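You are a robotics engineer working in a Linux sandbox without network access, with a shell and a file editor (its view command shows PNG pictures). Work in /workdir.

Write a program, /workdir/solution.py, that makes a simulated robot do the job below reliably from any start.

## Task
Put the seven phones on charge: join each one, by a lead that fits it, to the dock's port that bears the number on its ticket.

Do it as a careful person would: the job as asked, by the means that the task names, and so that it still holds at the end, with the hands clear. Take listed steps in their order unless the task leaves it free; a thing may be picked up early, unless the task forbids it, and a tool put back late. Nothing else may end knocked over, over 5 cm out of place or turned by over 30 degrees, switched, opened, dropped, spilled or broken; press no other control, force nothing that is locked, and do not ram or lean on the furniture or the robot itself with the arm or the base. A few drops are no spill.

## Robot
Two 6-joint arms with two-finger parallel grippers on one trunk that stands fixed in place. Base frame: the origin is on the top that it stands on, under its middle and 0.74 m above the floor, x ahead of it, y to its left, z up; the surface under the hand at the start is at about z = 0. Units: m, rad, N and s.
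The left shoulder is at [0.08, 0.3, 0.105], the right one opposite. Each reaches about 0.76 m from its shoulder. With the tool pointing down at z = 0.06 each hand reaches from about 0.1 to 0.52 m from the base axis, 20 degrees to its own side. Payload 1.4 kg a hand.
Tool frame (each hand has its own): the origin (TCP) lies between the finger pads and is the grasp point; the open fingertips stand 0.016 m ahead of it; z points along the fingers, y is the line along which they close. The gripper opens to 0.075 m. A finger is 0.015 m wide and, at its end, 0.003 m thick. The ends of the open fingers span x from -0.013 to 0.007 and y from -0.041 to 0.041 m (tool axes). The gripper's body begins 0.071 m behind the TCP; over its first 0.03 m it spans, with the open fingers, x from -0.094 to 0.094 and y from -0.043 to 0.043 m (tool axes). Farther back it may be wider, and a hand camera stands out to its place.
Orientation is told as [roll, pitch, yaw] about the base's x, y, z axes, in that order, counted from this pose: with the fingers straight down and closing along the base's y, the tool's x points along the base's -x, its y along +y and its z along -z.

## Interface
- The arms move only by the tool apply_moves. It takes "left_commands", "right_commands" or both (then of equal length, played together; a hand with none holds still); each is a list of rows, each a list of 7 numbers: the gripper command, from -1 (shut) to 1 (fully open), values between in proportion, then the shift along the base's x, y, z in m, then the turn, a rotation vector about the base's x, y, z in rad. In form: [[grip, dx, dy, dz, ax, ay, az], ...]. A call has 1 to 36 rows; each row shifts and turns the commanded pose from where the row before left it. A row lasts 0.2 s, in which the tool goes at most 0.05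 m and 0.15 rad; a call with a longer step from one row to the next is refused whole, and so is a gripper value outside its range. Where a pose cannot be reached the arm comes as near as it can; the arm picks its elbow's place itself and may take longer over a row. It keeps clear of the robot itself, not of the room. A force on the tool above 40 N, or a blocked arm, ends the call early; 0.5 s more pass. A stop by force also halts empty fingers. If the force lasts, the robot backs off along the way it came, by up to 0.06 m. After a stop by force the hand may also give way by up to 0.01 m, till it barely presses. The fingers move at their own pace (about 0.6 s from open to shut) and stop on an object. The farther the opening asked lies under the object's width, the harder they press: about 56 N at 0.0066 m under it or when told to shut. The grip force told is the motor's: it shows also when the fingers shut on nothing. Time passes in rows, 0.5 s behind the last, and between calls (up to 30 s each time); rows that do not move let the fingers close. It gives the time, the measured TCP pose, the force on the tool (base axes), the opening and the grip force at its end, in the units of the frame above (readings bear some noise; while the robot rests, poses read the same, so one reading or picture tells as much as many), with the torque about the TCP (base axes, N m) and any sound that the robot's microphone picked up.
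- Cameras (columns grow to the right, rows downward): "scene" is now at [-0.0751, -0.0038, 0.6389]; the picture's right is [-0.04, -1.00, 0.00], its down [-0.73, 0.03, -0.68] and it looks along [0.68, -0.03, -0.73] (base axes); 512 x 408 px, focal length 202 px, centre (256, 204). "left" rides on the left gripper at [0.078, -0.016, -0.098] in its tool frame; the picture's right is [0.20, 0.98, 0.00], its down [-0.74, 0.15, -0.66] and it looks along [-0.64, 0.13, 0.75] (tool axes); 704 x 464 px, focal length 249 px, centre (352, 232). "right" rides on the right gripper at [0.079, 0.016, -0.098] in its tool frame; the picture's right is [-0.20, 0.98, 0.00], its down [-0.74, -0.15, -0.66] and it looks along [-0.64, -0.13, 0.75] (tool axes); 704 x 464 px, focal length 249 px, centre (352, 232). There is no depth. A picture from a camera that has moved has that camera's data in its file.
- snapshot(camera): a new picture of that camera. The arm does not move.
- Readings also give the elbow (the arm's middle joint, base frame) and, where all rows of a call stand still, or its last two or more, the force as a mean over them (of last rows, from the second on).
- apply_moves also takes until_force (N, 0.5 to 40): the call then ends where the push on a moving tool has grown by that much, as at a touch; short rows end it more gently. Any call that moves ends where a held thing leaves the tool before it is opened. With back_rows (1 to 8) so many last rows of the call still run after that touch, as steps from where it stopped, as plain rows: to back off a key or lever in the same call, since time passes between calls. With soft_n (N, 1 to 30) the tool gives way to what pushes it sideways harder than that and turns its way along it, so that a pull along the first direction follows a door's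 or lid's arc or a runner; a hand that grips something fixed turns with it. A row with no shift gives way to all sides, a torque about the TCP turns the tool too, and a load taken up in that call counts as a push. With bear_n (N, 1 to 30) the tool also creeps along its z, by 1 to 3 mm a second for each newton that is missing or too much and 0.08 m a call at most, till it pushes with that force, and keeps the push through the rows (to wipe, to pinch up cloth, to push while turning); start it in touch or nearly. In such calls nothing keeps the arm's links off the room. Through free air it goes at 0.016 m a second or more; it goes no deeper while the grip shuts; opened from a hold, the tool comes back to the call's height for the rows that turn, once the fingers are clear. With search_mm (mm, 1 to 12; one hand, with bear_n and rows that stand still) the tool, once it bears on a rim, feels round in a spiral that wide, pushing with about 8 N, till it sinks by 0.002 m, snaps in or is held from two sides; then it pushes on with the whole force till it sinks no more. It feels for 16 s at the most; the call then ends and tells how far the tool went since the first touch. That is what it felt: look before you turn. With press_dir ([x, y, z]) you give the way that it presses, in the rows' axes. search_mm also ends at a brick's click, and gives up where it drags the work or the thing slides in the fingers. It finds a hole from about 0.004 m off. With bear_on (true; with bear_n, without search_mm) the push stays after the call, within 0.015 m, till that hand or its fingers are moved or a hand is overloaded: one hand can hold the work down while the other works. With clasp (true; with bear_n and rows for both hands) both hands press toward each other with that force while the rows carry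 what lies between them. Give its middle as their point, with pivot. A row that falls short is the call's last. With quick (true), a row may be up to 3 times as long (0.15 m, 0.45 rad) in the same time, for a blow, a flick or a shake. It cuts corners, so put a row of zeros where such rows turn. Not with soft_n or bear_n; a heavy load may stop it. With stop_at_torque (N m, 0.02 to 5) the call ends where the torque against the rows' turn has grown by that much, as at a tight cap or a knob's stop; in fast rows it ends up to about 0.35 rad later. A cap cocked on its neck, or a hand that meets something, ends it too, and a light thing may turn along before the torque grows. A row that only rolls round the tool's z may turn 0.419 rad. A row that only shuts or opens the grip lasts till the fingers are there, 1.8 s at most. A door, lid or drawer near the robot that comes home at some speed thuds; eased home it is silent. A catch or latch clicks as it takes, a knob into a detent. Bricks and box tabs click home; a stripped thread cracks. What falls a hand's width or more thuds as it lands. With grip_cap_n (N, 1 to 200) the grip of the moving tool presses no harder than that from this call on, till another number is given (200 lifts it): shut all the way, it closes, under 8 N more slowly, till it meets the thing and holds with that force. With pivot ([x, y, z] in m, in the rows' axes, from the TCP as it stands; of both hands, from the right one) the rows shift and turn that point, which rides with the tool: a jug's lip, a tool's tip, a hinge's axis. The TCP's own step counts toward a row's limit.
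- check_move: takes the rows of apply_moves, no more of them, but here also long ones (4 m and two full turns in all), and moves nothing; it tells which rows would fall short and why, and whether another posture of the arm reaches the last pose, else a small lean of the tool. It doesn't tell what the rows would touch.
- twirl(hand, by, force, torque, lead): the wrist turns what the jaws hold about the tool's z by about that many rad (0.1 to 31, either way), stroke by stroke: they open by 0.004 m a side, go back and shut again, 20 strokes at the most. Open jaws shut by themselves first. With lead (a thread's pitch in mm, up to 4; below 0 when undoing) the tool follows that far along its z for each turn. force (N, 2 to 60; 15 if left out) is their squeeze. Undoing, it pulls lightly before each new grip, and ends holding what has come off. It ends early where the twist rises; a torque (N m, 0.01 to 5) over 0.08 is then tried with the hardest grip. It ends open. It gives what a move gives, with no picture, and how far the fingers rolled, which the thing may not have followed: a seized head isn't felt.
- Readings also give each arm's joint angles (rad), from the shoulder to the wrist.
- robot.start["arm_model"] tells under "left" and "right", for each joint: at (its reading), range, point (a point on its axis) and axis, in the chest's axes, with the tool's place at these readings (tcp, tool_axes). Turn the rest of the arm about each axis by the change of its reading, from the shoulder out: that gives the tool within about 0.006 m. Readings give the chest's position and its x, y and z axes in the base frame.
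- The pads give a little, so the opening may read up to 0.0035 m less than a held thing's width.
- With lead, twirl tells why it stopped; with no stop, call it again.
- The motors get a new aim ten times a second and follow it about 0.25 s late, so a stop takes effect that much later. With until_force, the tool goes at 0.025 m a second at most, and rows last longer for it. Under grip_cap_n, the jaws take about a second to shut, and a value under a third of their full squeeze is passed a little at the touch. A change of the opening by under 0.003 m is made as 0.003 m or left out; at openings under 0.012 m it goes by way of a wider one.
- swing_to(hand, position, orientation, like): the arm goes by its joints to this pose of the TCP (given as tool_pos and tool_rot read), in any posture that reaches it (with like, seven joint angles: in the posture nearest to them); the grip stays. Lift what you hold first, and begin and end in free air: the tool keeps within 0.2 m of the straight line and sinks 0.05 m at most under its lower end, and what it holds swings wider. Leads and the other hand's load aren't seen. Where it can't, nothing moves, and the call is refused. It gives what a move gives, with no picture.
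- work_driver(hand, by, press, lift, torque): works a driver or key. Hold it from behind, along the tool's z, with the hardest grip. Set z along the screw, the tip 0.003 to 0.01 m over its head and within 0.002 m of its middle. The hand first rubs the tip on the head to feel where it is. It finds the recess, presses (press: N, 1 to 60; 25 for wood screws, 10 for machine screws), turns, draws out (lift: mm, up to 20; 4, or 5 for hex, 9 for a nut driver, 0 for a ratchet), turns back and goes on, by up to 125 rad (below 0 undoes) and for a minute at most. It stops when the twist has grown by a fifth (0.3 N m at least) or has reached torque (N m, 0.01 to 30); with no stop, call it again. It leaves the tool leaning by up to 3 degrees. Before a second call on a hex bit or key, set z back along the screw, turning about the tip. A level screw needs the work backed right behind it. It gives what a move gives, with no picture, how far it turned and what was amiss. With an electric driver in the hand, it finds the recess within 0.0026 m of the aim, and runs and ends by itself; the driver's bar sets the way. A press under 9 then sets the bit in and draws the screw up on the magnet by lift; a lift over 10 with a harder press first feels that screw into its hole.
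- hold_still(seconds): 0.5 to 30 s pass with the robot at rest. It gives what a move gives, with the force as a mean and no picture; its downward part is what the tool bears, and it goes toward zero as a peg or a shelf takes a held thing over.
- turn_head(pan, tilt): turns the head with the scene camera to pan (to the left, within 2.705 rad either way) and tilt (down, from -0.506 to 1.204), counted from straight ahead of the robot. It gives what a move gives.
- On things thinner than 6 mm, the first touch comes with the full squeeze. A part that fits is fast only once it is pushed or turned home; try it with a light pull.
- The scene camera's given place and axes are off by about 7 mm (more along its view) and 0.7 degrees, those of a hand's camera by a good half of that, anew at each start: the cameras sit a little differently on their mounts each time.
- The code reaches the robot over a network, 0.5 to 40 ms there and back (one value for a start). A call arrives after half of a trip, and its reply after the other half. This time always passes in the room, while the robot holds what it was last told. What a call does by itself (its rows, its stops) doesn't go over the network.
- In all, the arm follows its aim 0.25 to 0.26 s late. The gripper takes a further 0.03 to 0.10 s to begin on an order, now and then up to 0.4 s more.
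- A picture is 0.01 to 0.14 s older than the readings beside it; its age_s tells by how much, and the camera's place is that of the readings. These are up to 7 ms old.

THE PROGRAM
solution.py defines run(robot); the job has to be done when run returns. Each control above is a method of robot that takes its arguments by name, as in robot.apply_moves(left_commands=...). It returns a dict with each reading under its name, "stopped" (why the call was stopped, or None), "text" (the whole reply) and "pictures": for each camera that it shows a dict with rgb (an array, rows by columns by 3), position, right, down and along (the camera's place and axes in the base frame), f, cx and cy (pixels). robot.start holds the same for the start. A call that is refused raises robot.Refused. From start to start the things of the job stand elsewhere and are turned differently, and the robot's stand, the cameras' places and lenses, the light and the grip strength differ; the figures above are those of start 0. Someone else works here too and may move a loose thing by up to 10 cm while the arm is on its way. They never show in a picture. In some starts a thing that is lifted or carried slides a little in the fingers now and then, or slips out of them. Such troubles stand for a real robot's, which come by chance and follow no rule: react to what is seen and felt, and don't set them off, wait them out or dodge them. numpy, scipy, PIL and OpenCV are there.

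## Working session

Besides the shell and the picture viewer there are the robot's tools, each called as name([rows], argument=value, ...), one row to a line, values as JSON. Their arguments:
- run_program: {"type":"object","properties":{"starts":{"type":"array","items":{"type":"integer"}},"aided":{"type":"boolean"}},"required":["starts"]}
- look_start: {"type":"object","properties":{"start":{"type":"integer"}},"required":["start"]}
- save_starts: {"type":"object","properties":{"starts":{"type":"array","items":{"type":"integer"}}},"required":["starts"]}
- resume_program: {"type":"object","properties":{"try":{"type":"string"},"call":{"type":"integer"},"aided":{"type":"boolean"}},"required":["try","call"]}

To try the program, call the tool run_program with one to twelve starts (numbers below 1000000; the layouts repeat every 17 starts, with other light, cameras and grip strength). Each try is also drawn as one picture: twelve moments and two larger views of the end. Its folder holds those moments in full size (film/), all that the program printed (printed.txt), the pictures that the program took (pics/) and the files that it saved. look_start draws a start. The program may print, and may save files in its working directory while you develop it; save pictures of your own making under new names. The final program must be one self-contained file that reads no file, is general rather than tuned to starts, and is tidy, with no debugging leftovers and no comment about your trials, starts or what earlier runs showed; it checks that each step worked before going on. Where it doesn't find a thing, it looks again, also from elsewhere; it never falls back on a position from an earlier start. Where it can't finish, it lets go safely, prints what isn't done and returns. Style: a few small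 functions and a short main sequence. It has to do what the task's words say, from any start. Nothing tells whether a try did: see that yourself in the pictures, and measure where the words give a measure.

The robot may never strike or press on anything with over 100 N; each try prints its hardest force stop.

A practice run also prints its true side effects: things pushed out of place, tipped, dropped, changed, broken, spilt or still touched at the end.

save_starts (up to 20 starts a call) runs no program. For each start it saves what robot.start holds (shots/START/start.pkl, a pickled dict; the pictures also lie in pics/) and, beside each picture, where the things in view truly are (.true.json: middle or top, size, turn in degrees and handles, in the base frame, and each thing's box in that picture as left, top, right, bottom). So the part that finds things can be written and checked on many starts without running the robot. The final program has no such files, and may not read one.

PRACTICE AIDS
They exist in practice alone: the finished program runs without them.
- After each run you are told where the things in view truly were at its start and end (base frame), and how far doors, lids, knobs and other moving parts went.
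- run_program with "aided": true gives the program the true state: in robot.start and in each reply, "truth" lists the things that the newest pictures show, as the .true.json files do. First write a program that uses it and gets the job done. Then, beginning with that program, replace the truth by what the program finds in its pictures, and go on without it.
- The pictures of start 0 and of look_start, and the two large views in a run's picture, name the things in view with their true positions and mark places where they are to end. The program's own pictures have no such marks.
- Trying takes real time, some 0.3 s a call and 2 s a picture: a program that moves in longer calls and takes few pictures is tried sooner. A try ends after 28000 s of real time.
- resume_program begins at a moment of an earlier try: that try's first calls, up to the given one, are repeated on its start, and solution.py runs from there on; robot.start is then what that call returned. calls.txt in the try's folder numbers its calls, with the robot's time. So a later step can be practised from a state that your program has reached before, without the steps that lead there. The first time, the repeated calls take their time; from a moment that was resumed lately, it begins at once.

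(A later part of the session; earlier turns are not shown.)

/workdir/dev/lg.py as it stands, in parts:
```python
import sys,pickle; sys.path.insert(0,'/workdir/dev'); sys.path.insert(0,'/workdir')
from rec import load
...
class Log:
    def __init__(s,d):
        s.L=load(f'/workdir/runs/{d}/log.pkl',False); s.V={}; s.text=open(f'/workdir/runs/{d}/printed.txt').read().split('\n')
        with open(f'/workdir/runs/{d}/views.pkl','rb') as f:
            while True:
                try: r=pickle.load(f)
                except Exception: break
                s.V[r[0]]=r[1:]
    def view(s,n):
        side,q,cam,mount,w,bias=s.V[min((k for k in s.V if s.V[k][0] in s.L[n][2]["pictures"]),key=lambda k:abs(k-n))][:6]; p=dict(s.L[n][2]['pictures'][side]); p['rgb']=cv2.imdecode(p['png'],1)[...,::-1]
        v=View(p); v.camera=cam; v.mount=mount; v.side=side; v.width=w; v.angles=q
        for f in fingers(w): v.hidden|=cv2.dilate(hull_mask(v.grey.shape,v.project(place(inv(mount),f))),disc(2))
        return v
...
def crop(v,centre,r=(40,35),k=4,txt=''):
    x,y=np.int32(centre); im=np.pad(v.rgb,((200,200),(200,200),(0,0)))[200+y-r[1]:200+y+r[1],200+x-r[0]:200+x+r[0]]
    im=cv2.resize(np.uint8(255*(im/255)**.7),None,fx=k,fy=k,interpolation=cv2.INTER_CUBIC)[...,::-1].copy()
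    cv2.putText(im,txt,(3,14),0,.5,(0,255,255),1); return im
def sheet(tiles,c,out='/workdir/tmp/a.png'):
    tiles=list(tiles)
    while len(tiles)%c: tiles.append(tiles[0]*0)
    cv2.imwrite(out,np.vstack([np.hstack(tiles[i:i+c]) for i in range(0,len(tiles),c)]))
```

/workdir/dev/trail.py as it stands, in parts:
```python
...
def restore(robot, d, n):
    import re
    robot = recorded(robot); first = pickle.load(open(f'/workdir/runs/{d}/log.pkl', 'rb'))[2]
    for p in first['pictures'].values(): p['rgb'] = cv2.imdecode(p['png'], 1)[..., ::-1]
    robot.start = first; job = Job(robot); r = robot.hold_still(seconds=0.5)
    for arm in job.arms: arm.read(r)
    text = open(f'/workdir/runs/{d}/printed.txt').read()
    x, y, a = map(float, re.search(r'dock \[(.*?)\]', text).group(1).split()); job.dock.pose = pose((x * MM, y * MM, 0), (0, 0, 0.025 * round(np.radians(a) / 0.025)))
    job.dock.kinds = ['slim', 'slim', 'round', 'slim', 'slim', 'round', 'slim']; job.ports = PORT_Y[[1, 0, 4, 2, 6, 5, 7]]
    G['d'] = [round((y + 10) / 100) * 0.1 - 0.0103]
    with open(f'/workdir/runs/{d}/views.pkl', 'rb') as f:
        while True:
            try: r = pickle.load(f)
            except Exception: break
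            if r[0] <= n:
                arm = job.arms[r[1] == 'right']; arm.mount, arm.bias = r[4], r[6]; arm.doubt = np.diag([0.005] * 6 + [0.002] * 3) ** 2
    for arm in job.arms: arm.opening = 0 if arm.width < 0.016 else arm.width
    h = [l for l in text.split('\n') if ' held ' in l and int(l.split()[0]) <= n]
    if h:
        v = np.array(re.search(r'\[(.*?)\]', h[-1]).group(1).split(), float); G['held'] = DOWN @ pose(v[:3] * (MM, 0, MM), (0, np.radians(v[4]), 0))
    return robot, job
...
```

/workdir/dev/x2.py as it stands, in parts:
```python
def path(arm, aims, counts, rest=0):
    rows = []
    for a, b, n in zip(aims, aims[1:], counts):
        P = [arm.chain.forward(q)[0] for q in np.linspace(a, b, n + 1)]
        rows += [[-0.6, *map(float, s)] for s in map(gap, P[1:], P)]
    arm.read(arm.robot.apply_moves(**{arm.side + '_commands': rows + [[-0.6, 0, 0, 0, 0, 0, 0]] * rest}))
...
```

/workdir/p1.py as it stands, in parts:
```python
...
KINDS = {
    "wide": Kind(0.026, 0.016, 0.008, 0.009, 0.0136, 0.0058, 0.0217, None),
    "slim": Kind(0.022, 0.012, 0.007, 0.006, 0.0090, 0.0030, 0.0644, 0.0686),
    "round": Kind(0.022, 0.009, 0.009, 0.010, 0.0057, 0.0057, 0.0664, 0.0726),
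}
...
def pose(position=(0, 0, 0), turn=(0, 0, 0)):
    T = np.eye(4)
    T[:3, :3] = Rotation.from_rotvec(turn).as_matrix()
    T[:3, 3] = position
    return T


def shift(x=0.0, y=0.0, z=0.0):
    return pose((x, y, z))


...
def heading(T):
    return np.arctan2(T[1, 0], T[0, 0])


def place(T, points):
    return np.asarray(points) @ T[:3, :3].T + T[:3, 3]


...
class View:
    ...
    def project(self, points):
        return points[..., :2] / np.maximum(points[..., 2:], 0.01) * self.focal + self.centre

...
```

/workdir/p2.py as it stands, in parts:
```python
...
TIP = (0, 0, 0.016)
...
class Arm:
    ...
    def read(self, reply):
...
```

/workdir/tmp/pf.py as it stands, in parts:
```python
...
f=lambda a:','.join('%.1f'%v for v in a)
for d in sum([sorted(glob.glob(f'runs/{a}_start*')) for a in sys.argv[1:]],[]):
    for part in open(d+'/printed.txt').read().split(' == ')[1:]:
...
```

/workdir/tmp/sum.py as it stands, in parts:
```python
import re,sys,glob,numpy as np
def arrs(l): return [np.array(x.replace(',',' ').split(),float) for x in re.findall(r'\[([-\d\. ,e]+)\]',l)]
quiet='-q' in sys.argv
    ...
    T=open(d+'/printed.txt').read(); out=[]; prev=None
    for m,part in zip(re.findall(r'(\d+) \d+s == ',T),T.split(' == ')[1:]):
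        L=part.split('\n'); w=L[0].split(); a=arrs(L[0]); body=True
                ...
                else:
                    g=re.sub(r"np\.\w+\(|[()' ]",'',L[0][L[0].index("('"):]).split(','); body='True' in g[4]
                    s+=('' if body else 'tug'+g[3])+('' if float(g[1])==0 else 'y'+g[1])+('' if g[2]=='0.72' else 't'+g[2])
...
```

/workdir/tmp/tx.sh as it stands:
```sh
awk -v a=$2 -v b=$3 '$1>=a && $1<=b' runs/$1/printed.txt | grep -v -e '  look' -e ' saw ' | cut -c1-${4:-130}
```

View /workdir/tmp/a.png

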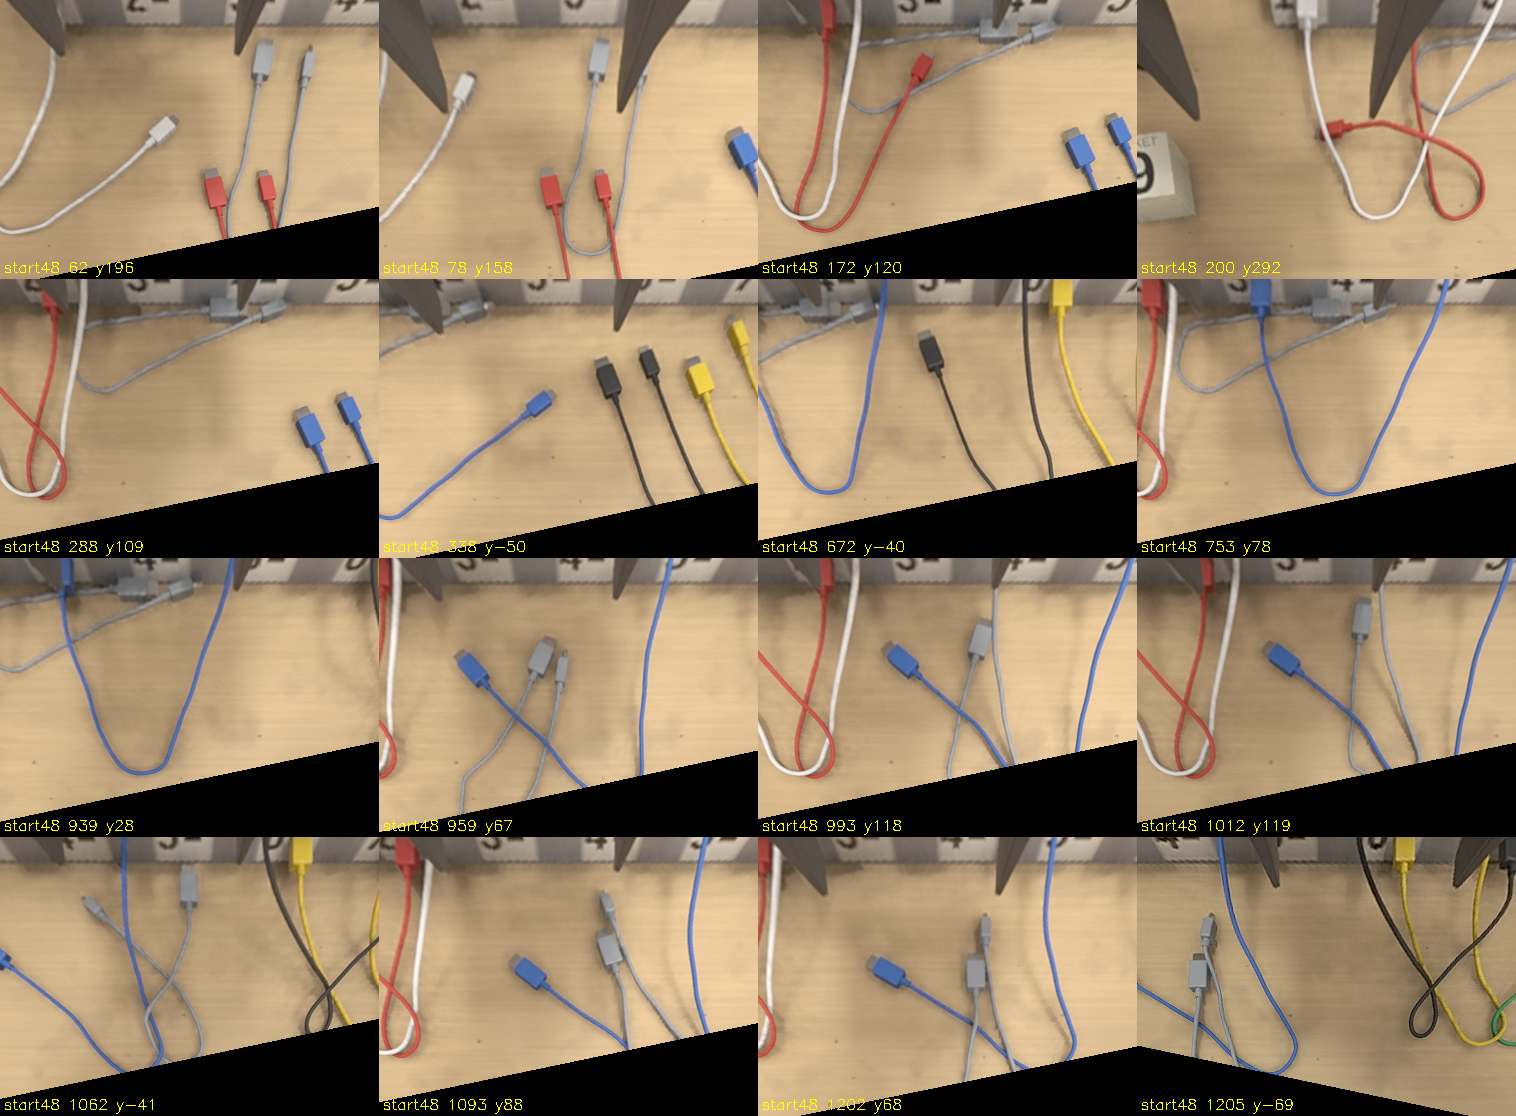

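```bash
cd /workdir; cat dev/lg.py; cat > tmp/ms.py <<'E'
"""misses: true height and error of the plug at the time of each grasp"""
import sys,re,glob; sys.path.insert(0,'/workdir/dev')
from lg import *
def arrs(l): return [np.array(x.replace(',',' ').split(),float) for x in re.findall(r'\[([-\d\. ,e]+)\]',l)]
for d in sorted(sum([glob.glob(f'runs/{a}_start*') for a in sys.argv[1:]],[])):
    T=open(d+'/printed.txt').read(); lg=Log(d[5:])
    y=float(re.search(r'dock \[(.*?)\]',T).group(1).split()[1]); dy=round((y+10)/50)*.05-.0103
    for m,part in zip(re.findall(r'(\d+) \d+s == ',T),T.split(' == ')[1:]):
        L=part.split('\n'); w=L[0].split(); a=arrs(L[0])
        h=[l for l in L if ' held [' in l]
        if not h: continue
        wd=float(h[0].split('width')[1].split()[0])*1e3
        body='True' in L[0]
        if body and abs(wd-{'w':14.8,'s':11.2,'r':8}[w[1][0]])<.9 or not body and .4<wd<3.8: continue
        def tr(k):
            for j in range(k,k-4,-1):
                for t in lg.L[j][2].get('truth') or []:
                    n=t['name'].split()
                    if n[-1]=='plug' and n[0]==w[0] and (n[1]=='wide')==(w[1]=='wide'):
                        K=KINDS[n[1]]; P=shift(-.4582,-dy)@pose(t['centre'],(0,0,np.radians(t['yaw']+90)))@pose(turn=(0,np.radians(90-t['tilt']),0))@shift((K.length-K.pin)/2)
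                        return np.rint(np.r_[P[:3,3]*1e3,np.degrees(heading(P)),90-t['tilt']]).astype(int)
        g=re.sub(r"np\.\w+\(|[()' ]",'',L[0][L[0].index("('"):])
        print(d[9:],m,w[0],w[1],a[0].astype(int),g,'w%.1f'%wd,'true',tr(int(m)),'after',tr(int(h[0].split()[0])),re.search(r'q\d.\d+',L[0]).group(0))
E
python tmp/ms.py 025
```

```text
import sys,pickle; sys.path.insert(0,'/workdir/dev'); sys.path.insert(0,'/workdir')
from rec import load
import solution as S
from solution import *
class Log:
    def __init__(s,d):
        s.L=load(f'/workdir/runs/{d}/log.pkl',False); s.V={}; s.text=open(f'/workdir/runs/{d}/printed.txt').read().split('\n')
        with open(f'/workdir/runs/{d}/views.pkl','rb') as f:
            while True:
                try: r=pickle.load(f)
                except Exception: break
                s.V[r[0]]=r[1:]
    def view(s,n):
        side,q,cam,mount,w,bias=s.V[min((k for k in s.V if s.V[k][0] in s.L[n][2]["pictures"]),key=lambda k:abs(k-n))][:6]; p=dict(s.L[n][2]['pictures'][side]); p['rgb']=cv2.imdecode(p['png'],1)[...,::-1]
        v=View(p); v.camera=cam; v.mount=mount; v.side=side; v.width=w; v.angles=q
        for f in fingers(w): v.hidden|=cv2.dilate(hull_mask(v.grey.shape,v.project(place(inv(mount),f))),disc(2))
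        return v
    def true(s,n,colour,wide):
        for t in s.L[n][2].get('truth') or []:
            w=t['name'].split()
            if w[-1]=='plug' and w[0]==colour and (w[1]=='wide')==wide:
                k=KINDS[w[1]]
                return pose(t['centre'],(0,0,np.radians(t['yaw']+90)))@pose(turn=(0,np.radians(90-t['tilt']),0))@shift((k.length-k.pin)/2)
    def jobs(s):
        for part in '\n'.join(s.text).split(' == ')[1:]:
            L=part.split('\n'); yield L[0].split()[:2],L
def crop(v,centre,r=(40,35),k=4,txt=''):
    x,y=np.int32(centre); im=np.pad(v.rgb,((200,200),(200,200),(0,0)))[200+y-r[1]:200+y+r[1],200+x-r[0]:200+x+r[0]]
    im=cv2.resize(np.uint8(255*(im/255)**.7),None,fx=k,fy=k,interpolation=cv2.INTER_CUBIC)[...,::-1].copy()
    cv2.putText(im,txt,(3,14),0,.5,(0,255,255),1); return im
def sheet(tiles,c,out='/workdir/tmp/a.png'):
    tiles=list(tiles)
    while len(tiles)%c: tiles.append(tiles[0]*0)
    cv2.imwrite(out,np.vstack([np.hstack(tiles[i:i+c]) for i in range(0,len(tiles),c)]))
start18 168 white slim [-27 312  20] left,0,0.72,19,True w1.8 true [-16 314   4  16   0] after [-16 316   4  19   0] q0.76
start18 187 white slim [-23 306  -8] left,0,0.72,19,True w0.0 true [-10 311   4  17   0] after [ -8 310   4  24   0] q0.79
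start18 210 white slim [-28 301  24] left,0.4,0.72,19,True w0.0 true [ -8 307   4  23   0] after [-19 322   4  46   0] q0.67
start18 231 white slim [-25 313  35] left,-0.4,0.72,19,True w0.0 true [-14 322   4  37   0] after [ -8 312   6  18  -4] q0.77
start18 924 white wide [-93 258  70] left,-0.4,0.72,46,False w0.0 true [-99 245   9 -76  13] after [-116  262   11  170   -5] q1.11
start18 941 white wide [-103  270   77] right,-0.4,0.72,66,False w0.0 true [-109  253    9  -81    7] after [-111  255    9 -104    2] q1.10
start18 958 white wide [-111  266   83] left,-0.4,0.1,66,False w0.0 true [-117  251    7  -98    7] after [-118  254    8 -104    0] q1.14
start18 996 white wide [-116  263   67] left,0,0.45,46,False w0.0 true [-124  249    4 -116    8] after [-133  252    4 -111    6] q1.34
start19 607 black wide [-27  33   5] left,-0.4,0.72,23,True w0.0 true [-26  33   4   4   1] after [-16  19   5 -19  -2] q1.25
start28 555 black wide [-16  38  17] right,0,0.72,56,False w0.0 true [-15  39   4  19   1] after [-16  41   4  16   0] q0.96
start28 606 black wide [-97 -87 -82] left,0,0.72,23,True w0.0 true [-104  -88    8  -88   25] after [-94 -95   8 -84  18] q0.87
start28 623 black wide [-112  -86  -97] left,0,0.72,23,True w0.0 true [-118  -89    9  -98   30] after [-117 -104    9 -123    3] q1.01
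start28 648 black wide [-122  -88  -95] left,0,0.45,56,False w0.0 true [-129  -93    8 -105   21] after [-122  -95    9 -101   17] q0.95
start28 746 black wide [-36 -71 -35] left,-0.4,0.72,23,True w0.0 true [-45 -74   9 -67  10] after [-71 -88   9 -74  13] q0.87
start28 771 black wide [-66 -79 -60] left,0.4,0.72,23,True w0.0 true [-73 -81   9 -82  15] after [-55 -96   9 -50   0] q0.79
start28 790 black wide [-81 -88 -73] right,0.4,0.72,46,False w0.0 true [-85 -94   9 -84  16] after [-90 -95   8 -86   1] q0.96
start28 809 black wide [-104 -101  -92] left,0,0.72,23,True w0.0 true [-112 -100    9  -96   15] after [-72 -93   8 -54   0] q0.94
start28 834 black wide [-56 -83 -30] right,-0.4,0.72,46,False w0.0 true [-62 -87   9 -70   9] after [-58 -84   9 -72   9] q0.79
start28 869 black wide [-38 -71 -43] right,0.4,0.72,23,True w7.5 true [-45 -72   9 -61  13] after [ -50  -64    8 -116   10] q0.85
start34 23 white wide [-142  254   -5] left,-0.4,0.72,23,True w19.8 true [-144  254    4   -5    0] after [-136  246    4  -22    0] q1.36
start34 581 green wide [ -93 -279  -88] right,0.4,0.72,23,True w0.0 true None after None q0.89
start39 175 red slim [-57 125 -28] left,0.4,0.72,19,True w0.0 true [-57 125   4 -30   0] after [-43 129   4  -6   0] q1.26
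start41 452 green wide [ -35 -225  -52] right,0.4,0.72,66,False w0.0 true None after None q0.94
start41 786 grey round [-18  22  25] right,0,0.72,72,False w0.0 true [-19  23   5  27   0] after [-13  21   5  18   0] q0.91
start43 758 grey wide [-87  82   0] right,0,0.72,23,True w8.2 true [-88  84   4   3   0] after [-75  88   4   6   0] q1.18
start43 831 grey round [-27 -57 -28] right,0.4,0.72,19,True w0.0 true [-10 -47  38 -10 -22] after [-13 -44  32 -20 -31] q0.81
start43 904 grey round [-56 -41 -47] right,0,0.72,19,True w0.0 true [-48   8   6 -42   0] after [-50   8   5 -43   0] q1.30
start43 921 grey round [-58 -48 -45] right,0,0.72,19,True w14.8 true [-50   8   5 -43   0] after [-50   8   5 -43   0] q1.09
start43 934 grey round [-60 -50 -45] right,0,0.72,19,True w14.8 true [-50   8   5 -43   0] after [-50   8   5 -43   0] q1.14
start43 960 grey round [-57  52   0] left,-0.4,0.72,19,True w14.6 true [-98  61   5 -23   0] after [-82  93   5  -9   0] q1.08
start43 996 grey round [-57  75   0] right,0,0.72,19,True w14.8 true [-83 101   5  -7   0] after [-83 101   5  -7   0] q1.26
start43 1193 grey wide [-11  55   8] right,0,0.72,56,False w0.0 true [-10  52   9 -20  12] after [ -21   42    8 -114    0] q0.57
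start43 1242 grey wide [ -2  46 -10] left,0.4,0.72,96,False w0.4 true [-11  41   8 -41   0] after [ -26   45    8 -177    0] q0.55
start43 1290 grey wide [-122  123  150] right,0,0.1,76,False w0.2 true [ -9  43   8 -11   0] after [-22  -1   4 -28   0] q0.43
start43 1312 grey wide [-29   0 -28] left,0,0.45,76,False w0.0 true [-29  -1   4 -29   0] after [-27  -4   4 -30   0] q1.10
start44 563 black wide [-23 -46   2] right,-0.4,0.72,23,True w0.0 true [-21 -46   4   4   0] after [-11 -60   4 -22   1] q0.98
start47 576 black wide [ -26 -101  -54] right,0.4,0.72,86,False w0.0 true [ -25 -102    4  -47   13] after [ -19 -100    4  -46    1] q0.91
start47 600 black wide [-12 -90 -28] left,0,0.72,76,False w0.0 true [-15 -93   4 -40  11] after [-11 -93   6 -38   7] q0.90
start47 652 black wide [-21 -66 -45] left,0,0.72,96,False w0.0 true [-23 -67   5 -39  18] after [-19 -67   4 -36  16] q0.78
start47 673 black wide [-18 -67 -43] left,0,0.72,96,False w0.0 true [-19 -66   5 -35  17] after [-15 -67   4 -33  15] q0.76
start47 694 black wide [-16 -65 -40] left,0.4,0.72,96,False w0.0 true [-17 -65   5 -33  17] after [-11 -68   4 -30   8] q0.81
start47 852 black wide [ -79  -35 -113] left,0.4,0.72,46,False w0.0 true [-82 -36   8 -58  55] after [-81 -35   8 -58  54] q0.80
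start47 873 black wide [ -77  -37 -105] left,0.4,0.72,56,False w0.0 true [-81 -37   8 -58  53] after [-81 -36   7 -59  53] q0.83
start47 894 black wide [ -79  -36 -110] left,0.4,0.72,86,False w0.0 true [-81 -36   7 -59  52] after [-68 -53   6 -67  36] q0.79
start47 916 black wide [-63 -57 -95] left,0.4,0.72,76,False w0.0 true [-65 -56   6 -65  35] after [-60 -64   5 -61  17] q0.91
start47 958 black wide [ -96  -59 -135] left,0,0.1,56,False w0.0 true [ -99  -60    6 -132    7] after [-102  -61    6 -131    0] q1.02
start47 973 black wide [-121  -47 -155] left,0.4,0.72,96,False w0.0 true [-125  -48    7 -154    0] after [-125  -48    7 -154    0] q1.07
start47 1014 black wide [-105 -105  -75] left,0,0.72,23,True w0.0 true [-107 -106    6  -66   22] after [-105 -120    4  -77    0] q1.05
start47 1067 black wide [ -65 -105  -10] right,0,0.72,20,True w7.6 true [ -67 -108    9  -15    0] after [-83 -97   8 163   0] q0.96
start47 1090 black wide [ -89 -112  -32] right,0.4,0.72,23,True w7.4 true [ -91 -113    9  -34    0] after [ -84 -107    9  -25    0] q1.04
start47 1120 black wide [-61 -93  -5] right,0,0.72,23,True w7.4 true [-80 -91   9 178   0] after [ -70 -101    8  -88    4] q0.90
start47 1148 black wide [ -66 -108  -10] right,0.4,0.72,23,True w7.4 true [ -84 -105    9  172    0] after [ -70 -107    8  -77   12] q0.88
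start48 200 red slim [-99 295  95] left,-0.4,0.72,19,True w0.0 true [-99 298   4  75  25] after [-106  308    4   75   18] q0.86
start48 217 red slim [-114  307   88] left,0,0.72,19,True w2.6 true [-113  308    4   73   19] after [-114  319    4   87    0] q1.11
start48 232 red slim [-114  318   92] left,0,0.72,19,True w2.2 true [-113  319    3   81   15] after [-116  329    6   98   -7] q1.14
start48 993 grey wide [-45  84 -20] left,0.4,0.72,23,True w0.0 true [-44  86   4 -17   0] after [-31  88   4   3   0] q1.12
```

```bash
cd /workdir; cat > tmp/pk.py <<'E'
"""pk.py RUNDIR:k ... : the views of a pick, cropped"""
import sys; sys.path.insert(0,'/workdir/dev')
from lg import *
tiles=[]
for a in sys.argv[1:]:
    d,sel=a.split(':'); lg=Log(d)
    for k in map(int,sel.split(',')):
        ks=[j for j in range(k+1,len(lg.L)) if lg.L[j][0]=='snapshot']
        end=min(int(l.split()[0]) for l in lg.text if ' held [' in l and int(l.split()[0])>k)
        ks=[j for j in ks if j<=end]; ks=ks[:3]+ks[-1:]
        for j in ks:
            v=lg.view(j); c=v.project(place(inv(v.mount),TIP))
            tiles.append(crop(v,c+(0,30),(95,70),2,f'{d[4:]} {j}'))
sheet(tiles,4)
E
python tmp/pk.py 025_start19:607 025_start39:175 025_start44:563 025_start28:555 025_start47:652
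```

```text
(no output)
```

View /workdir/tmp/a.png

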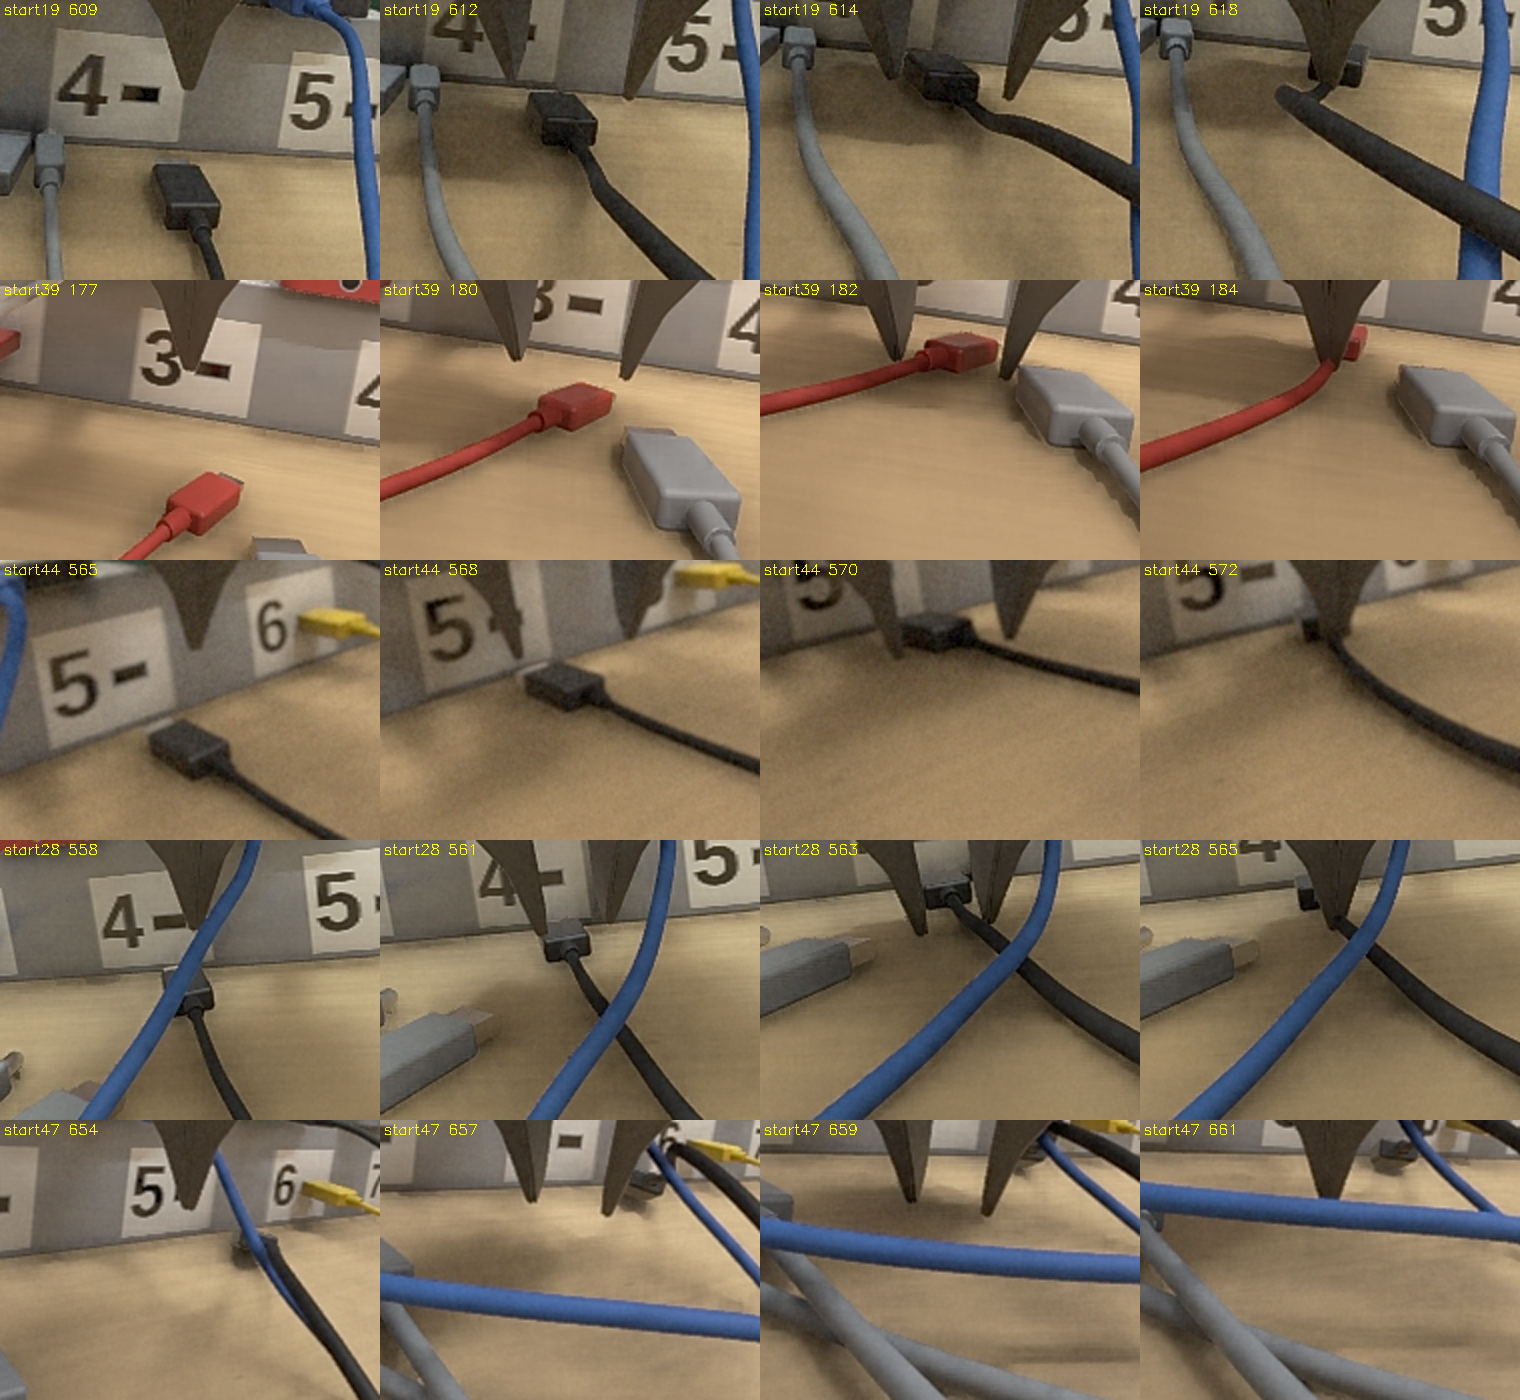

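```bash
cd /workdir; bash tmp/tx.sh 025_start34 22 42 220; echo; awk '$1>=280 && $1<=295' runs/025_start48/printed.txt | cut -c1-140; python - <<'E'
import sys; sys.path.insert(0,'dev')
from lg import *
lg=Log('025_start34')
for k in range(26,38):
    r=lg.L[k][2]
    print(k,lg.L[k][0],r.get('left_tool_pos'),r.get('left_wrist_force'),r.get('left_joint angles'),r.get('stopped'))
E
```

```text
23 62s   drawback 0.9 room 27
23 62s == white wide try 0 [-142 254 -5] to [0 308 0] q1.36 ('left', -0.4, 0.72, 23, True)
30 74s   down [0.7 0.5 4.9 -0.1 -0. 0.]
32 76s   down [1.2 0.4 4.7 -0.2 -0.1 0.1]
33 76s !! left stopped in row 1 (left hand): the force on the tool passed its limit at 40 N (the readings are from after the stop); the commanded pose is now the measured one
34 76s   held [14.6 -1. -30.3 0.1 42. -0.] width 0.0198 tip z 0.0049
36 78s !! left left hand out of reach, approached as far as the arm can: row 2 (row 2: the arm would meet the robot's body; short by 0.018 m and 0.087 rad)
37 79s !! left left hand out of reach, approached as far as the arm can: row 1 (row 1: the arm would meet the robot's body; short by 0.022 m and 0.105 rad)
38 79s   drawback -0.3 room 23
38 79s == white wide try 1 [-131 244 -22] to [0 308 0] q1.06 ('left', 0, 0.72, 23, True)
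39 82s !! left left hand out of reach, approached as far as the arm can: row 1 (row 1: the arm would meet the robot's body; short by 0.022 m and 0.105 rad)

280 476s   look left 0.8 [-0.6 0.3 0.1 -0. 0.1 0.1]
280 476s    go 103 [-2.7 -0.5 0.1 -0.1 -0. -0.] true [2.8 0.6 0.1 0. -2. 1.] [-16.1 -0.4 1.1]
281 477s !! left heard: snap
282 477s   look left 0.81 [-0.2 0.1 0.2 -0. 0.1 0.]
282 477s    go 105 [0.3 -0.5 0.2 -0.1 -0.3 -0.1] true [5.8 0.6 0.3 0. -3. 1.] [-19.8 0.3 1.]
284 481s   look left 0.8 [2.3 -0.2 0.9 0.1 -0.5 -0.]
284 481s    go 12 [-0.2 -0.2 0.4 0.1 0.2 -0.] true [5.8 0.6 0.1 0. -2. 1.] [-0.7 -0.6 0.9]
284 481s SEATED red slim
288 486s   look left 0.91 [1.5 -1.1 -1.6 -0.3 -0.3 -0.3]
288 486s     saw black wide [-61 -81 20] 0 1.09 [-0.9 0.5 -1.4]
288 486s     saw blue wide [-105 6 23] 0 1.23 [0.1 -0.8 -1.9]
288 486s     saw black slim [-47 -118 20] -29 1.09 [-1.1 1.1 -1.4]
288 486s     saw blue slim [-89 -30 23] -22 1.32 [-0.9 0.3 -0.9]
288 486s     saw grey round [-6 27 -70] 28 0.73 [-0.6 0.6 -1.4]
288 486s     saw black round [-9 192 90] 22 0.86 [145.6 276.7 69.]
290 494s   look left 0.91 [0.2 -0.2 -0.1 -0.1 0. 0.1]
290 494s     saw black wide [-32 457 97] 0 0.41 [219.1 493.2 75.9]
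290 494s     saw black wide [-61 -81 20] 0 0.55 [-0.4 0.4 -1.4]
290 494s     saw blue wide [-105 7 25] 0 1.2 [0.2 -0.2 0.4]
290 494s     saw grey wide [-10 84 83] 0 0.62 [-18.2 -2.2 173.1]
290 494s     saw black wide [-32 457 97] 0 0.43 [219. 492.8 75.9]
290 494s     saw blue slim [-89 -29 23] -25 1.25 [-0.9 0.3 -0.9]
290 494s     saw black wide [-61 -81 22] 0 0.63 [-0.4 0.9 0.9]
290 494s     saw black wide [-61 -81 22] 0 0.48 [-0.3 0.9 0.9]
290 494s     saw black wide [-32 457 97] 0 0.44 [219.1 493.2 75.9]
290 494s     saw grey wide [-10 84 83] 0 0.47 [-18.3 -1.9 173.1]
290 494s     saw grey wide [-10 84 83] 0 0.42 [-18.3 -1.9 173.1]
290 494s     saw black wide [-61 -81 20] 0 0.36 [-0.4 0.4 -1.4]
290 494s     saw black wide [-61 -81 22] 0 0.61 [-0.4 0.9 0.9]
290 494s     saw grey round [-6 27 -70] 38 0.6 [-1. 0.5 -1.4]
290 494s     saw black wide [-61 -81 20] 0 0.43 [-0.3 0.4 -1.4]
292 506s   look left 0.93 [-0.3 -0. -0.2 -0.1 0.1 -0.1]
292 506s     saw yellow wide [-60 -163 20] 0 1.11 
292 506s     saw grey wide [-11 83 85] 0 0.39 [-16.9 -2.8 175.4]
292 506s     saw black wide [-62 -82 20] 0 1.24 [-1.4 0.1 -1.4]
292 506s     saw yellow slim [-22 -199 17] -10 0.91 
292 506s     saw grey wide [-10 83 83] 0 0.43 [-17.5 -2.2 173.1]
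292 506s     saw blue wide [-105 6 23] 0 1.26 [-0.1 -1.2 -1.9]
292 506s     saw black slim [-48 -119 20] -15 1.28 [-1.7 0.7 -1.4]
292 506s     saw blue slim [-89 -30 23] -24 1.33 [-1.2 -0.2 -0.9]
292 506s     saw black round [-6 90 -98] 51 0.42 [111.8 181.2 -119.1]
292 506s     saw black wide [-9 163 -97] 0 0.42 [135.1 210.2 -117.9]
294 515s   look left 0.92 [-0.2 -0.1 0.2 -0. -0. 0.]
294 515s     saw yellow wide [-60 -163 20] 0 0.59 
294 515s     saw black wide [-61 -82 17] 0 1.16 [-0.9 -0.4 -3.7]
294 515s     saw blue wide [-105 6 23] 0 1.22 [0.1 -0.8 -1.9]
294 515s     saw yellow wide [-60 -163 21] 0 0.42 
294 515s     saw black slim [-47 -118 20] -29 1.2 [-1.2 1.2 -1.4]
294 515s     saw blue slim [-89 -30 23] -17 1.32 [-1. 0.2 -0.9]
294 515s     saw yellow wide [-60 -163 20] 0 0.59 
294 515s     saw yellow wide [-60 -163 20] 0 0.38 
294 515s     saw yellow wide [-60 -163 20] 0 0.63 
294 515s     saw yellow wide [-60 -163 20] 0 0.38 
294 515s     saw black slim [-10 185 95] -17 0.36 [142.6 270.5 73.6]
294 515s     saw yellow wide [-60 -163 20] 0 0.6 
294 515s     saw grey wide [-10 83 83] 0 0.5 [-17.3 -2.2 173.1]
294 515s     saw yellow wide [-60 -163 22] 0 0.59 
294 515s     saw grey wide [-12 65 -96] 0 0.4 [0.8 -4.1 -5.8]
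26 apply_moves [0.2853, 0.2488, 0.0374] [-0.1, -0.2, 0.3] [0.052, -0.682, 0.0, 2.786, 0.278, 1.251, -0.318] None
27 apply_moves [0.2853, 0.2479, 0.0376] [0.4, 0.8, -0.1] [0.058, -0.682, 0.0, 2.786, 0.274, 1.253, -0.316] None
28 snapshot None None None None
29 apply_moves [0.2846, 0.2483, 0.0277] [-8.3, 2.3, 12.0] [0.054, -0.653, 0.0, 2.81, 0.237, 1.248, -0.319] None
30 snapshot None None None None
31 apply_moves [0.2836, 0.2479, 0.0262] [-10.7, 2.4, 15.6] [0.054, -0.648, 0.0, 2.812, 0.236, 1.248, -0.318] None
32 snapshot None None None None
33 apply_moves [0.2863, 0.2479, 0.0286] [2.3, -0.2, 0.3] [0.051, -0.651, 0.0, 2.812, 0.222, 1.243, -0.318] stopped in row 1 (left hand): the force on the tool passed its limit at 40 N (the readings are from after the stop); the commanded pose is now the measured one
34 snapshot None None None None
35 apply_moves [0.2858, 0.2465, 0.0284] [0.7, 0.9, 0.1] [0.056, -0.653, 0.0, 2.813, 0.223, 1.243, -0.316] None
36 apply_moves [0.2695, 0.2482, 0.0602] [-0.2, 1.1, -0.7] [0.068, -0.777, 0.0, 2.704, 0.482, 1.264, -0.311] None
37 apply_moves [0.2694, 0.2481, 0.0607] [-0.7, 0.8, -0.2] [0.068, -0.775, 0.0, 2.7, 0.485, 1.265, -0.309] None
```

```bash
cd /workdir; cat > tmp/ft.py <<'E'
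"""descents near the arm's foot: camera distance and force"""
import sys,re,glob; sys.path.insert(0,'/workdir/dev')
from lg import *
rows=[]
for d in sorted(sum([glob.glob(f'runs/{a}_start*') for a in sys.argv[1:]],[])):
    lg=Log(d[5:])
    for l in lg.text:
        if '  down [' in l:
            k=int(l.split()[0]); side=list(lg.L[k][2]['pictures'])[0]; p=lg.L[k][2]['pictures'][side]; r=lg.L[k-1][2]
            c=np.array(p['position'])-(0.08,.3 if side=='left' else -.3,0)
            if c[0]<.135 and abs(c[1])<.16:
                F=r[side+'_wrist_force']; t=np.array(r[side+'_tool_pos'])-(0.08,.3 if side=='left' else -.3,0)
                rows.append((round(c[0]*1e3),round(c[1]*1e3),round(c[2]*1e3),d[5:],k,side,np.round(r[side+'_tool_rot'],2).tolist(),F,'tcp r',round(1e3*norm(t[:2])),np.round(r[side+'_joint angles'],2)[[1,3,4,5]].tolist(),l.split('[')[1].split()[2]))
for r in sorted(rows): print(*r)
E
python tmp/ft.py 022 024 025
```

```text
55 -158 36 022_start12 96 left [0.01, -0.72, -0.03] [-11.7, 4.7, 20.1] tcp r 230 [-0.34, 2.65, 0.31, 2.09] 3.9
55 -158 38 022_start12 91 left [0.01, -0.72, -0.03] [-3.2, 0.5, 6.4] tcp r 230 [-0.35, 2.65, 0.32, 2.09] 4.3
55 -158 38 022_start12 93 left [0.01, -0.72, -0.03] [-8.1, 0.6, 15.0] tcp r 230 [-0.35, 2.65, 0.32, 2.09] 4.2
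76 -62 38 022_start0 32 left [-0.06, -0.78, -0.06] [-14.8, 4.7, 16.5] tcp r 210 [-0.68, 2.83, 0.21, 1.69] 5.2
76 -60 38 022_start0 35 left [-0.05, -0.78, -0.06] [-21.4, 6.9, 29.0] tcp r 209 [-0.69, 2.84, 0.21, 1.7] 5.3
77 -68 38 022_start4 32 left [-0.08, -0.77, 0.12] [-15.9, 0.6, 19.0] tcp r 205 [-0.68, 2.83, 0.24, 1.78] 4.3
77 -63 40 022_start0 30 left [-0.06, -0.79, -0.06] [-6.2, 2.2, 11.8] tcp r 211 [-0.69, 2.83, 0.21, 1.69] 5.5
78 -73 38 024_start21 30 left [-0.08, -0.78, 0.14] [-6.9, 2.2, 9.4] tcp r 207 [-0.68, 2.83, 0.24, 1.82] 4.4
78 -72 37 024_start21 32 left [-0.08, -0.77, 0.14] [-9.0, 3.2, 10.2] tcp r 206 [-0.68, 2.83, 0.24, 1.82] 4.3
78 -69 39 022_start4 35 left [-0.09, -0.76, 0.13] [-18.7, -2.2, 25.9] tcp r 206 [-0.67, 2.83, 0.24, 1.77] 4.4
78 -68 39 022_start4 30 left [-0.09, -0.78, 0.12] [-6.7, -0.8, 9.6] tcp r 206 [-0.69, 2.83, 0.24, 1.78] 4.5
80 -73 38 025_start38 32 left [-0.07, -0.78, 0.14] [-9.2, 1.1, 12.8] tcp r 208 [-0.66, 2.82, 0.24, 1.83] 4.6
80 -73 39 025_start38 30 left [-0.07, -0.78, 0.15] [-5.9, 0.0, 8.1] tcp r 208 [-0.66, 2.82, 0.24, 1.83] 4.6
86 -6 38 025_start34 32 left [-0.02, -0.8, -0.49] [-10.7, 2.4, 15.6] tcp r 210 [-0.65, 2.81, 0.24, 1.25] 4.7
87 -115 42 024_start17 30 left [-0.1, -0.75, 0.37] [-3.7, 0.0, 6.1] tcp r 211 [-0.54, 2.74, 0.33, 2.05] 4.2
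87 -115 42 024_start17 32 left [-0.09, -0.75, 0.36] [-5.6, 0.0, 11.3] tcp r 211 [-0.54, 2.74, 0.33, 2.05] 4.2
87 -6 39 025_start34 30 left [-0.01, -0.8, -0.5] [-8.3, 2.3, 12.0] tcp r 211 [-0.65, 2.81, 0.24, 1.25] 4.9
90 122 73 024_start26 1197 right [0.06, -0.56, 0.23] [-1.3, -0.2, 7.4] tcp r 250 [-0.29, 2.51, 0.37, 1.7] 4.1
91 -137 37 024_start31 101 left [-0.01, -0.74, 0.23] [-1.1, -0.8, 3.1] tcp r 228 [-0.36, 2.66, 0.3, 2.1] 3.8
92 -136 38 025_start48 85 left [-0.01, -0.75, 0.23] [-1.8, 0.7, 5.3] tcp r 229 [-0.38, 2.66, 0.3, 2.1] 6.1
92 -125 42 025_start23 36 left [-0.05, -0.79, 0.04] [-2.8, 2.8, 3.4] tcp r 242 [-0.44, 2.7, 0.18, 1.98] 3.3
92 69 47 022_start9 435 right [0.07, -0.83, 0.22] [-7.1, -0.7, 8.7] tcp r 235 [-0.61, 2.78, 0.14, 1.6] 3.9
94 -137 36 025_start48 87 left [-0.02, -0.76, 0.24] [-3.2, 1.5, 7.1] tcp r 231 [-0.37, 2.67, 0.28, 2.11] 5.6
95 -129 43 022_start6 32 left [-0.06, -0.8, 0.09] [-5.8, 1.0, 9.5] tcp r 243 [-0.44, 2.7, 0.19, 2.0] 5.1
95 -128 44 022_start6 30 left [-0.05, -0.79, 0.09] [-2.0, 0.6, 5.2] tcp r 243 [-0.44, 2.69, 0.2, 2.0] 5.8
96 -130 41 022_start6 35 left [-0.06, -0.8, 0.1] [-7.7, 1.0, 13.8] tcp r 244 [-0.42, 2.7, 0.18, 2.01] 4.3
96 -23 40 025_start34 45 left [-0.02, -0.8, -0.4] [-3.9, 3.0, 7.9] tcp r 225 [-0.59, 2.79, 0.16, 1.36] 3.9
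97 -74 38 024_start20 84 left [-0.04, -0.73, -0.09] [-4.8, 2.0, 7.7] tcp r 233 [-0.47, 2.75, 0.13, 1.7] 3.1
97 96 40 024_start21 472 right [0.03, -0.79, 0.38] [-5.6, -3.7, 9.4] tcp r 255 [-0.43, 2.73, 0.06, 1.65] 4.1
100 93 41 022_start4 359 right [0.02, -0.78, 0.4] [-2.3, -1.9, 6.4] tcp r 255 [-0.42, 2.72, 0.07, 1.63] 3.6
100 97 42 025_start38 387 right [0.02, -0.78, 0.38] [-2.4, -2.1, 6.3] tcp r 255 [-0.42, 2.71, 0.07, 1.65] 4.
104 -22 39 022_start4 104 left [-0.04, -0.77, -0.52] [-4.1, 1.6, 3.5] tcp r 231 [-0.5, 2.75, 0.16, 1.29] 3.7
104 -21 40 025_start38 83 left [-0.03, -0.76, -0.53] [-3.3, 1.6, 6.5] tcp r 230 [-0.5, 2.75, 0.17, 1.29] 3.4
105 -22 38 024_start21 110 left [-0.03, -0.78, -0.53] [-3.9, 1.8, 6.8] tcp r 232 [-0.5, 2.75, 0.15, 1.28] 3.9
107 141 50 022_start9 453 right [0.18, -0.82, -0.15] [-1.9, -1.1, 4.4] tcp r 263 [-0.41, 2.67, 0.11, 1.94] 6.
109 141 47 022_start9 458 right [0.17, -0.82, -0.16] [-4.6, -3.0, 12.4] tcp r 264 [-0.4, 2.68, 0.1, 1.95] 4.7
109 141 48 022_start9 455 right [0.17, -0.82, -0.15] [-5.6, -2.3, 8.9] tcp r 265 [-0.4, 2.68, 0.1, 1.94] 5.1
110 110 47 024_start26 414 right [0.13, -0.81, -0.3] [-6.6, 1.0, 8.4] tcp r 240 [-0.5, 2.72, 0.18, 1.97] 4.2
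110 144 40 024_start28 466 right [0.08, -0.73, 0.01] [-12.4, -5.1, 20.6] tcp r 271 [-0.26, 2.62, 0.11, 1.88] 11.
110 144 41 024_start28 464 right [0.08, -0.73, 0.01] [-11.1, -3.2, 17.8] tcp r 271 [-0.26, 2.61, 0.11, 1.88] 11.
111 -32 40 025_start34 168 left [-0.06, -0.81, 0.01] [-1.0, 0.8, 3.0] tcp r 237 [-0.54, 2.78, 0.09, 1.57] 5.4
111 148 49 025_start43 364 right [0.16, -0.82, -0.18] [-2.1, -1.1, 3.8] tcp r 265 [-0.38, 2.66, 0.13, 1.99] 5.9
113 148 48 025_start43 366 right [0.17, -0.82, -0.18] [-3.7, -1.1, 6.6] tcp r 266 [-0.38, 2.66, 0.11, 1.99] 5.5
114 -32 38 025_start34 170 left [-0.06, -0.82, 0.01] [-1.3, 0.2, 4.4] tcp r 240 [-0.53, 2.79, 0.06, 1.57] 5.1
116 -61 38 024_start20 123 left [-0.05, -0.76, -0.49] [-0.2, -0.2, 2.9] tcp r 257 [-0.37, 2.7, 0.06, 1.41] 6.6
117 93 47 024_start26 448 right [0.07, -0.86, 0.23] [-1.6, -1.2, 3.4] tcp r 267 [-0.44, 2.71, 0.02, 1.66] 6.9
119 -61 36 024_start20 125 left [-0.05, -0.78, -0.49] [-2.8, 0.3, 4.1] tcp r 259 [-0.37, 2.71, 0.03, 1.41] 6.1
119 94 45 024_start26 450 right [0.07, -0.87, 0.22] [-2.2, -0.1, 5.8] tcp r 268 [-0.44, 2.72, 0.0, 1.66] 6.4
120 -147 36 024_start27 30 left [0.0, -0.77, 0.56] [-2.9, -0.6, 7.7] tcp r 226 [-0.26, 2.57, 0.47, 2.26] 4.9
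120 -147 36 024_start27 32 left [0.01, -0.77, 0.56] [-3.9, -1.3, 7.9] tcp r 226 [-0.26, 2.57, 0.47, 2.27] 4.8
121 -150 35 025_start44 30 left [0.01, -0.77, 0.59] [-4.1, 1.9, 6.0] tcp r 225 [-0.24, 2.55, 0.5, 2.28] 4.9
121 -149 35 025_start44 32 left [0.01, -0.77, 0.59] [-5.9, -1.7, 11.3] tcp r 225 [-0.24, 2.56, 0.5, 2.28] 4.9
121 -33 36 022_start16 69 left [-0.02, -0.69, -0.46] [-3.4, 1.4, 7.2] tcp r 249 [-0.32, 2.67, 0.12, 1.39] 3.6
121 -26 38 025_start34 211 left [-0.0, -0.81, -0.76] [-3.1, 2.8, 7.9] tcp r 245 [-0.44, 2.72, 0.13, 1.18] 4.
121 157 74 024_start26 1178 right [0.09, -0.55, -0.05] [1.1, 0.2, 4.3] tcp r 280 [-0.14, 2.39, 0.38, 1.8] 3.9
125 -124 36 025_start43 30 left [0.01, -0.73, 0.05] [-3.8, 0.8, 7.1] tcp r 267 [-0.23, 2.6, 0.13, 1.93] 4.8
125 -124 36 025_start43 32 left [0.01, -0.73, 0.04] [-5.1, 2.6, 11.5] tcp r 267 [-0.23, 2.6, 0.13, 1.94] 4.7
125 -121 36 022_start9 30 left [0.0, -0.73, 0.05] [-4.9, 1.5, 7.5] tcp r 267 [-0.24, 2.61, 0.12, 1.92] 3.7
126 -122 35 024_start26 30 left [0.01, -0.74, 0.04] [-2.9, -0.4, 5.2] tcp r 269 [-0.23, 2.61, 0.11, 1.94] 3.4
126 -9 34 025_start39 30 left [0.06, -0.7, -0.5] [-2.9, 1.6, 3.7] tcp r 249 [-0.34, 2.69, 0.1, 1.38] 3.2
126 -8 34 024_start22 30 left [0.05, -0.7, -0.5] [-4.8, 0.1, 8.0] tcp r 249 [-0.34, 2.69, 0.11, 1.37] 3.4
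128 16 37 022_start6 534 right [-0.05, -0.77, 0.25] [-5.2, -0.2, 3.3] tcp r 256 [-0.38, 2.71, 0.04, 1.5] 3.6
129 10 38 025_start23 459 right [-0.06, -0.76, 0.28] [-6.4, -1.7, 10.0] tcp r 254 [-0.38, 2.7, 0.06, 1.48] 3.5
129 39 45 025_start43 425 right [0.02, -0.84, 0.34] [-2.7, -1.0, 7.6] tcp r 259 [-0.45, 2.72, 0.05, 1.42] 3.1
130 -87 31 022_start2 35 left [0.07, -0.71, 0.35] [-10.9, -6.2, 19.0] tcp r 238 [-0.29, 2.65, 0.22, 2.04] 5.
130 -87 33 025_start19 32 left [0.08, -0.71, 0.36] [-7.4, -2.6, 12.0] tcp r 237 [-0.29, 2.64, 0.24, 2.05] 4.4
130 -86 32 022_start2 32 left [0.08, -0.72, 0.35] [-9.0, -5.0, 13.1] tcp r 238 [-0.29, 2.64, 0.23, 2.06] 4.8
130 -86 34 025_start19 30 left [0.07, -0.71, 0.37] [-7.1, -2.9, 11.9] tcp r 237 [-0.3, 2.64, 0.24, 2.04] 4.7
130 -14 38 024_start32 419 right [-0.0, -0.78, 0.41] [-3.8, -0.8, 6.3] tcp r 252 [-0.38, 2.69, 0.1, 1.25] 3.8
131 -87 34 022_start2 30 left [0.07, -0.71, 0.36] [-4.2, -2.4, 8.0] tcp r 238 [-0.29, 2.63, 0.25, 2.04] 4.9
131 43 40 025_start47 30 left [0.01, -0.76, 0.14] [-4.0, -1.1, 6.5] tcp r 264 [-0.34, 2.67, 0.06, 1.45] 3.7
132 43 39 024_start30 30 left [0.02, -0.77, 0.13] [-5.3, -1.7, 8.0] tcp r 264 [-0.34, 2.68, 0.04, 1.45] 3.8
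133 -10 36 022_start6 517 right [-0.05, -0.77, 0.14] [-1.5, -0.4, 8.1] tcp r 259 [-0.36, 2.7, 0.03, 1.46] 3.5
134 -8 38 025_start23 442 right [-0.06, -0.76, 0.14] [-8.0, -1.2, 7.7] tcp r 259 [-0.36, 2.69, 0.05, 1.49] 3.5
134 43 38 024_start24 326 right [0.0, -0.71, 0.21] [-4.4, -0.4, 10.3] tcp r 263 [-0.3, 2.66, 0.07, 1.54] 3.5
134 48 37 025_start41 365 right [-0.0, -0.73, 0.18] [-4.2, -0.7, 6.0] tcp r 263 [-0.3, 2.66, 0.05, 1.59] 3.8
134 128 38 025_start39 340 right [0.03, -0.75, 0.3] [-4.1, -3.2, 5.6] tcp r 298 [-0.17, 2.57, 0.01, 1.71] 3.3
```

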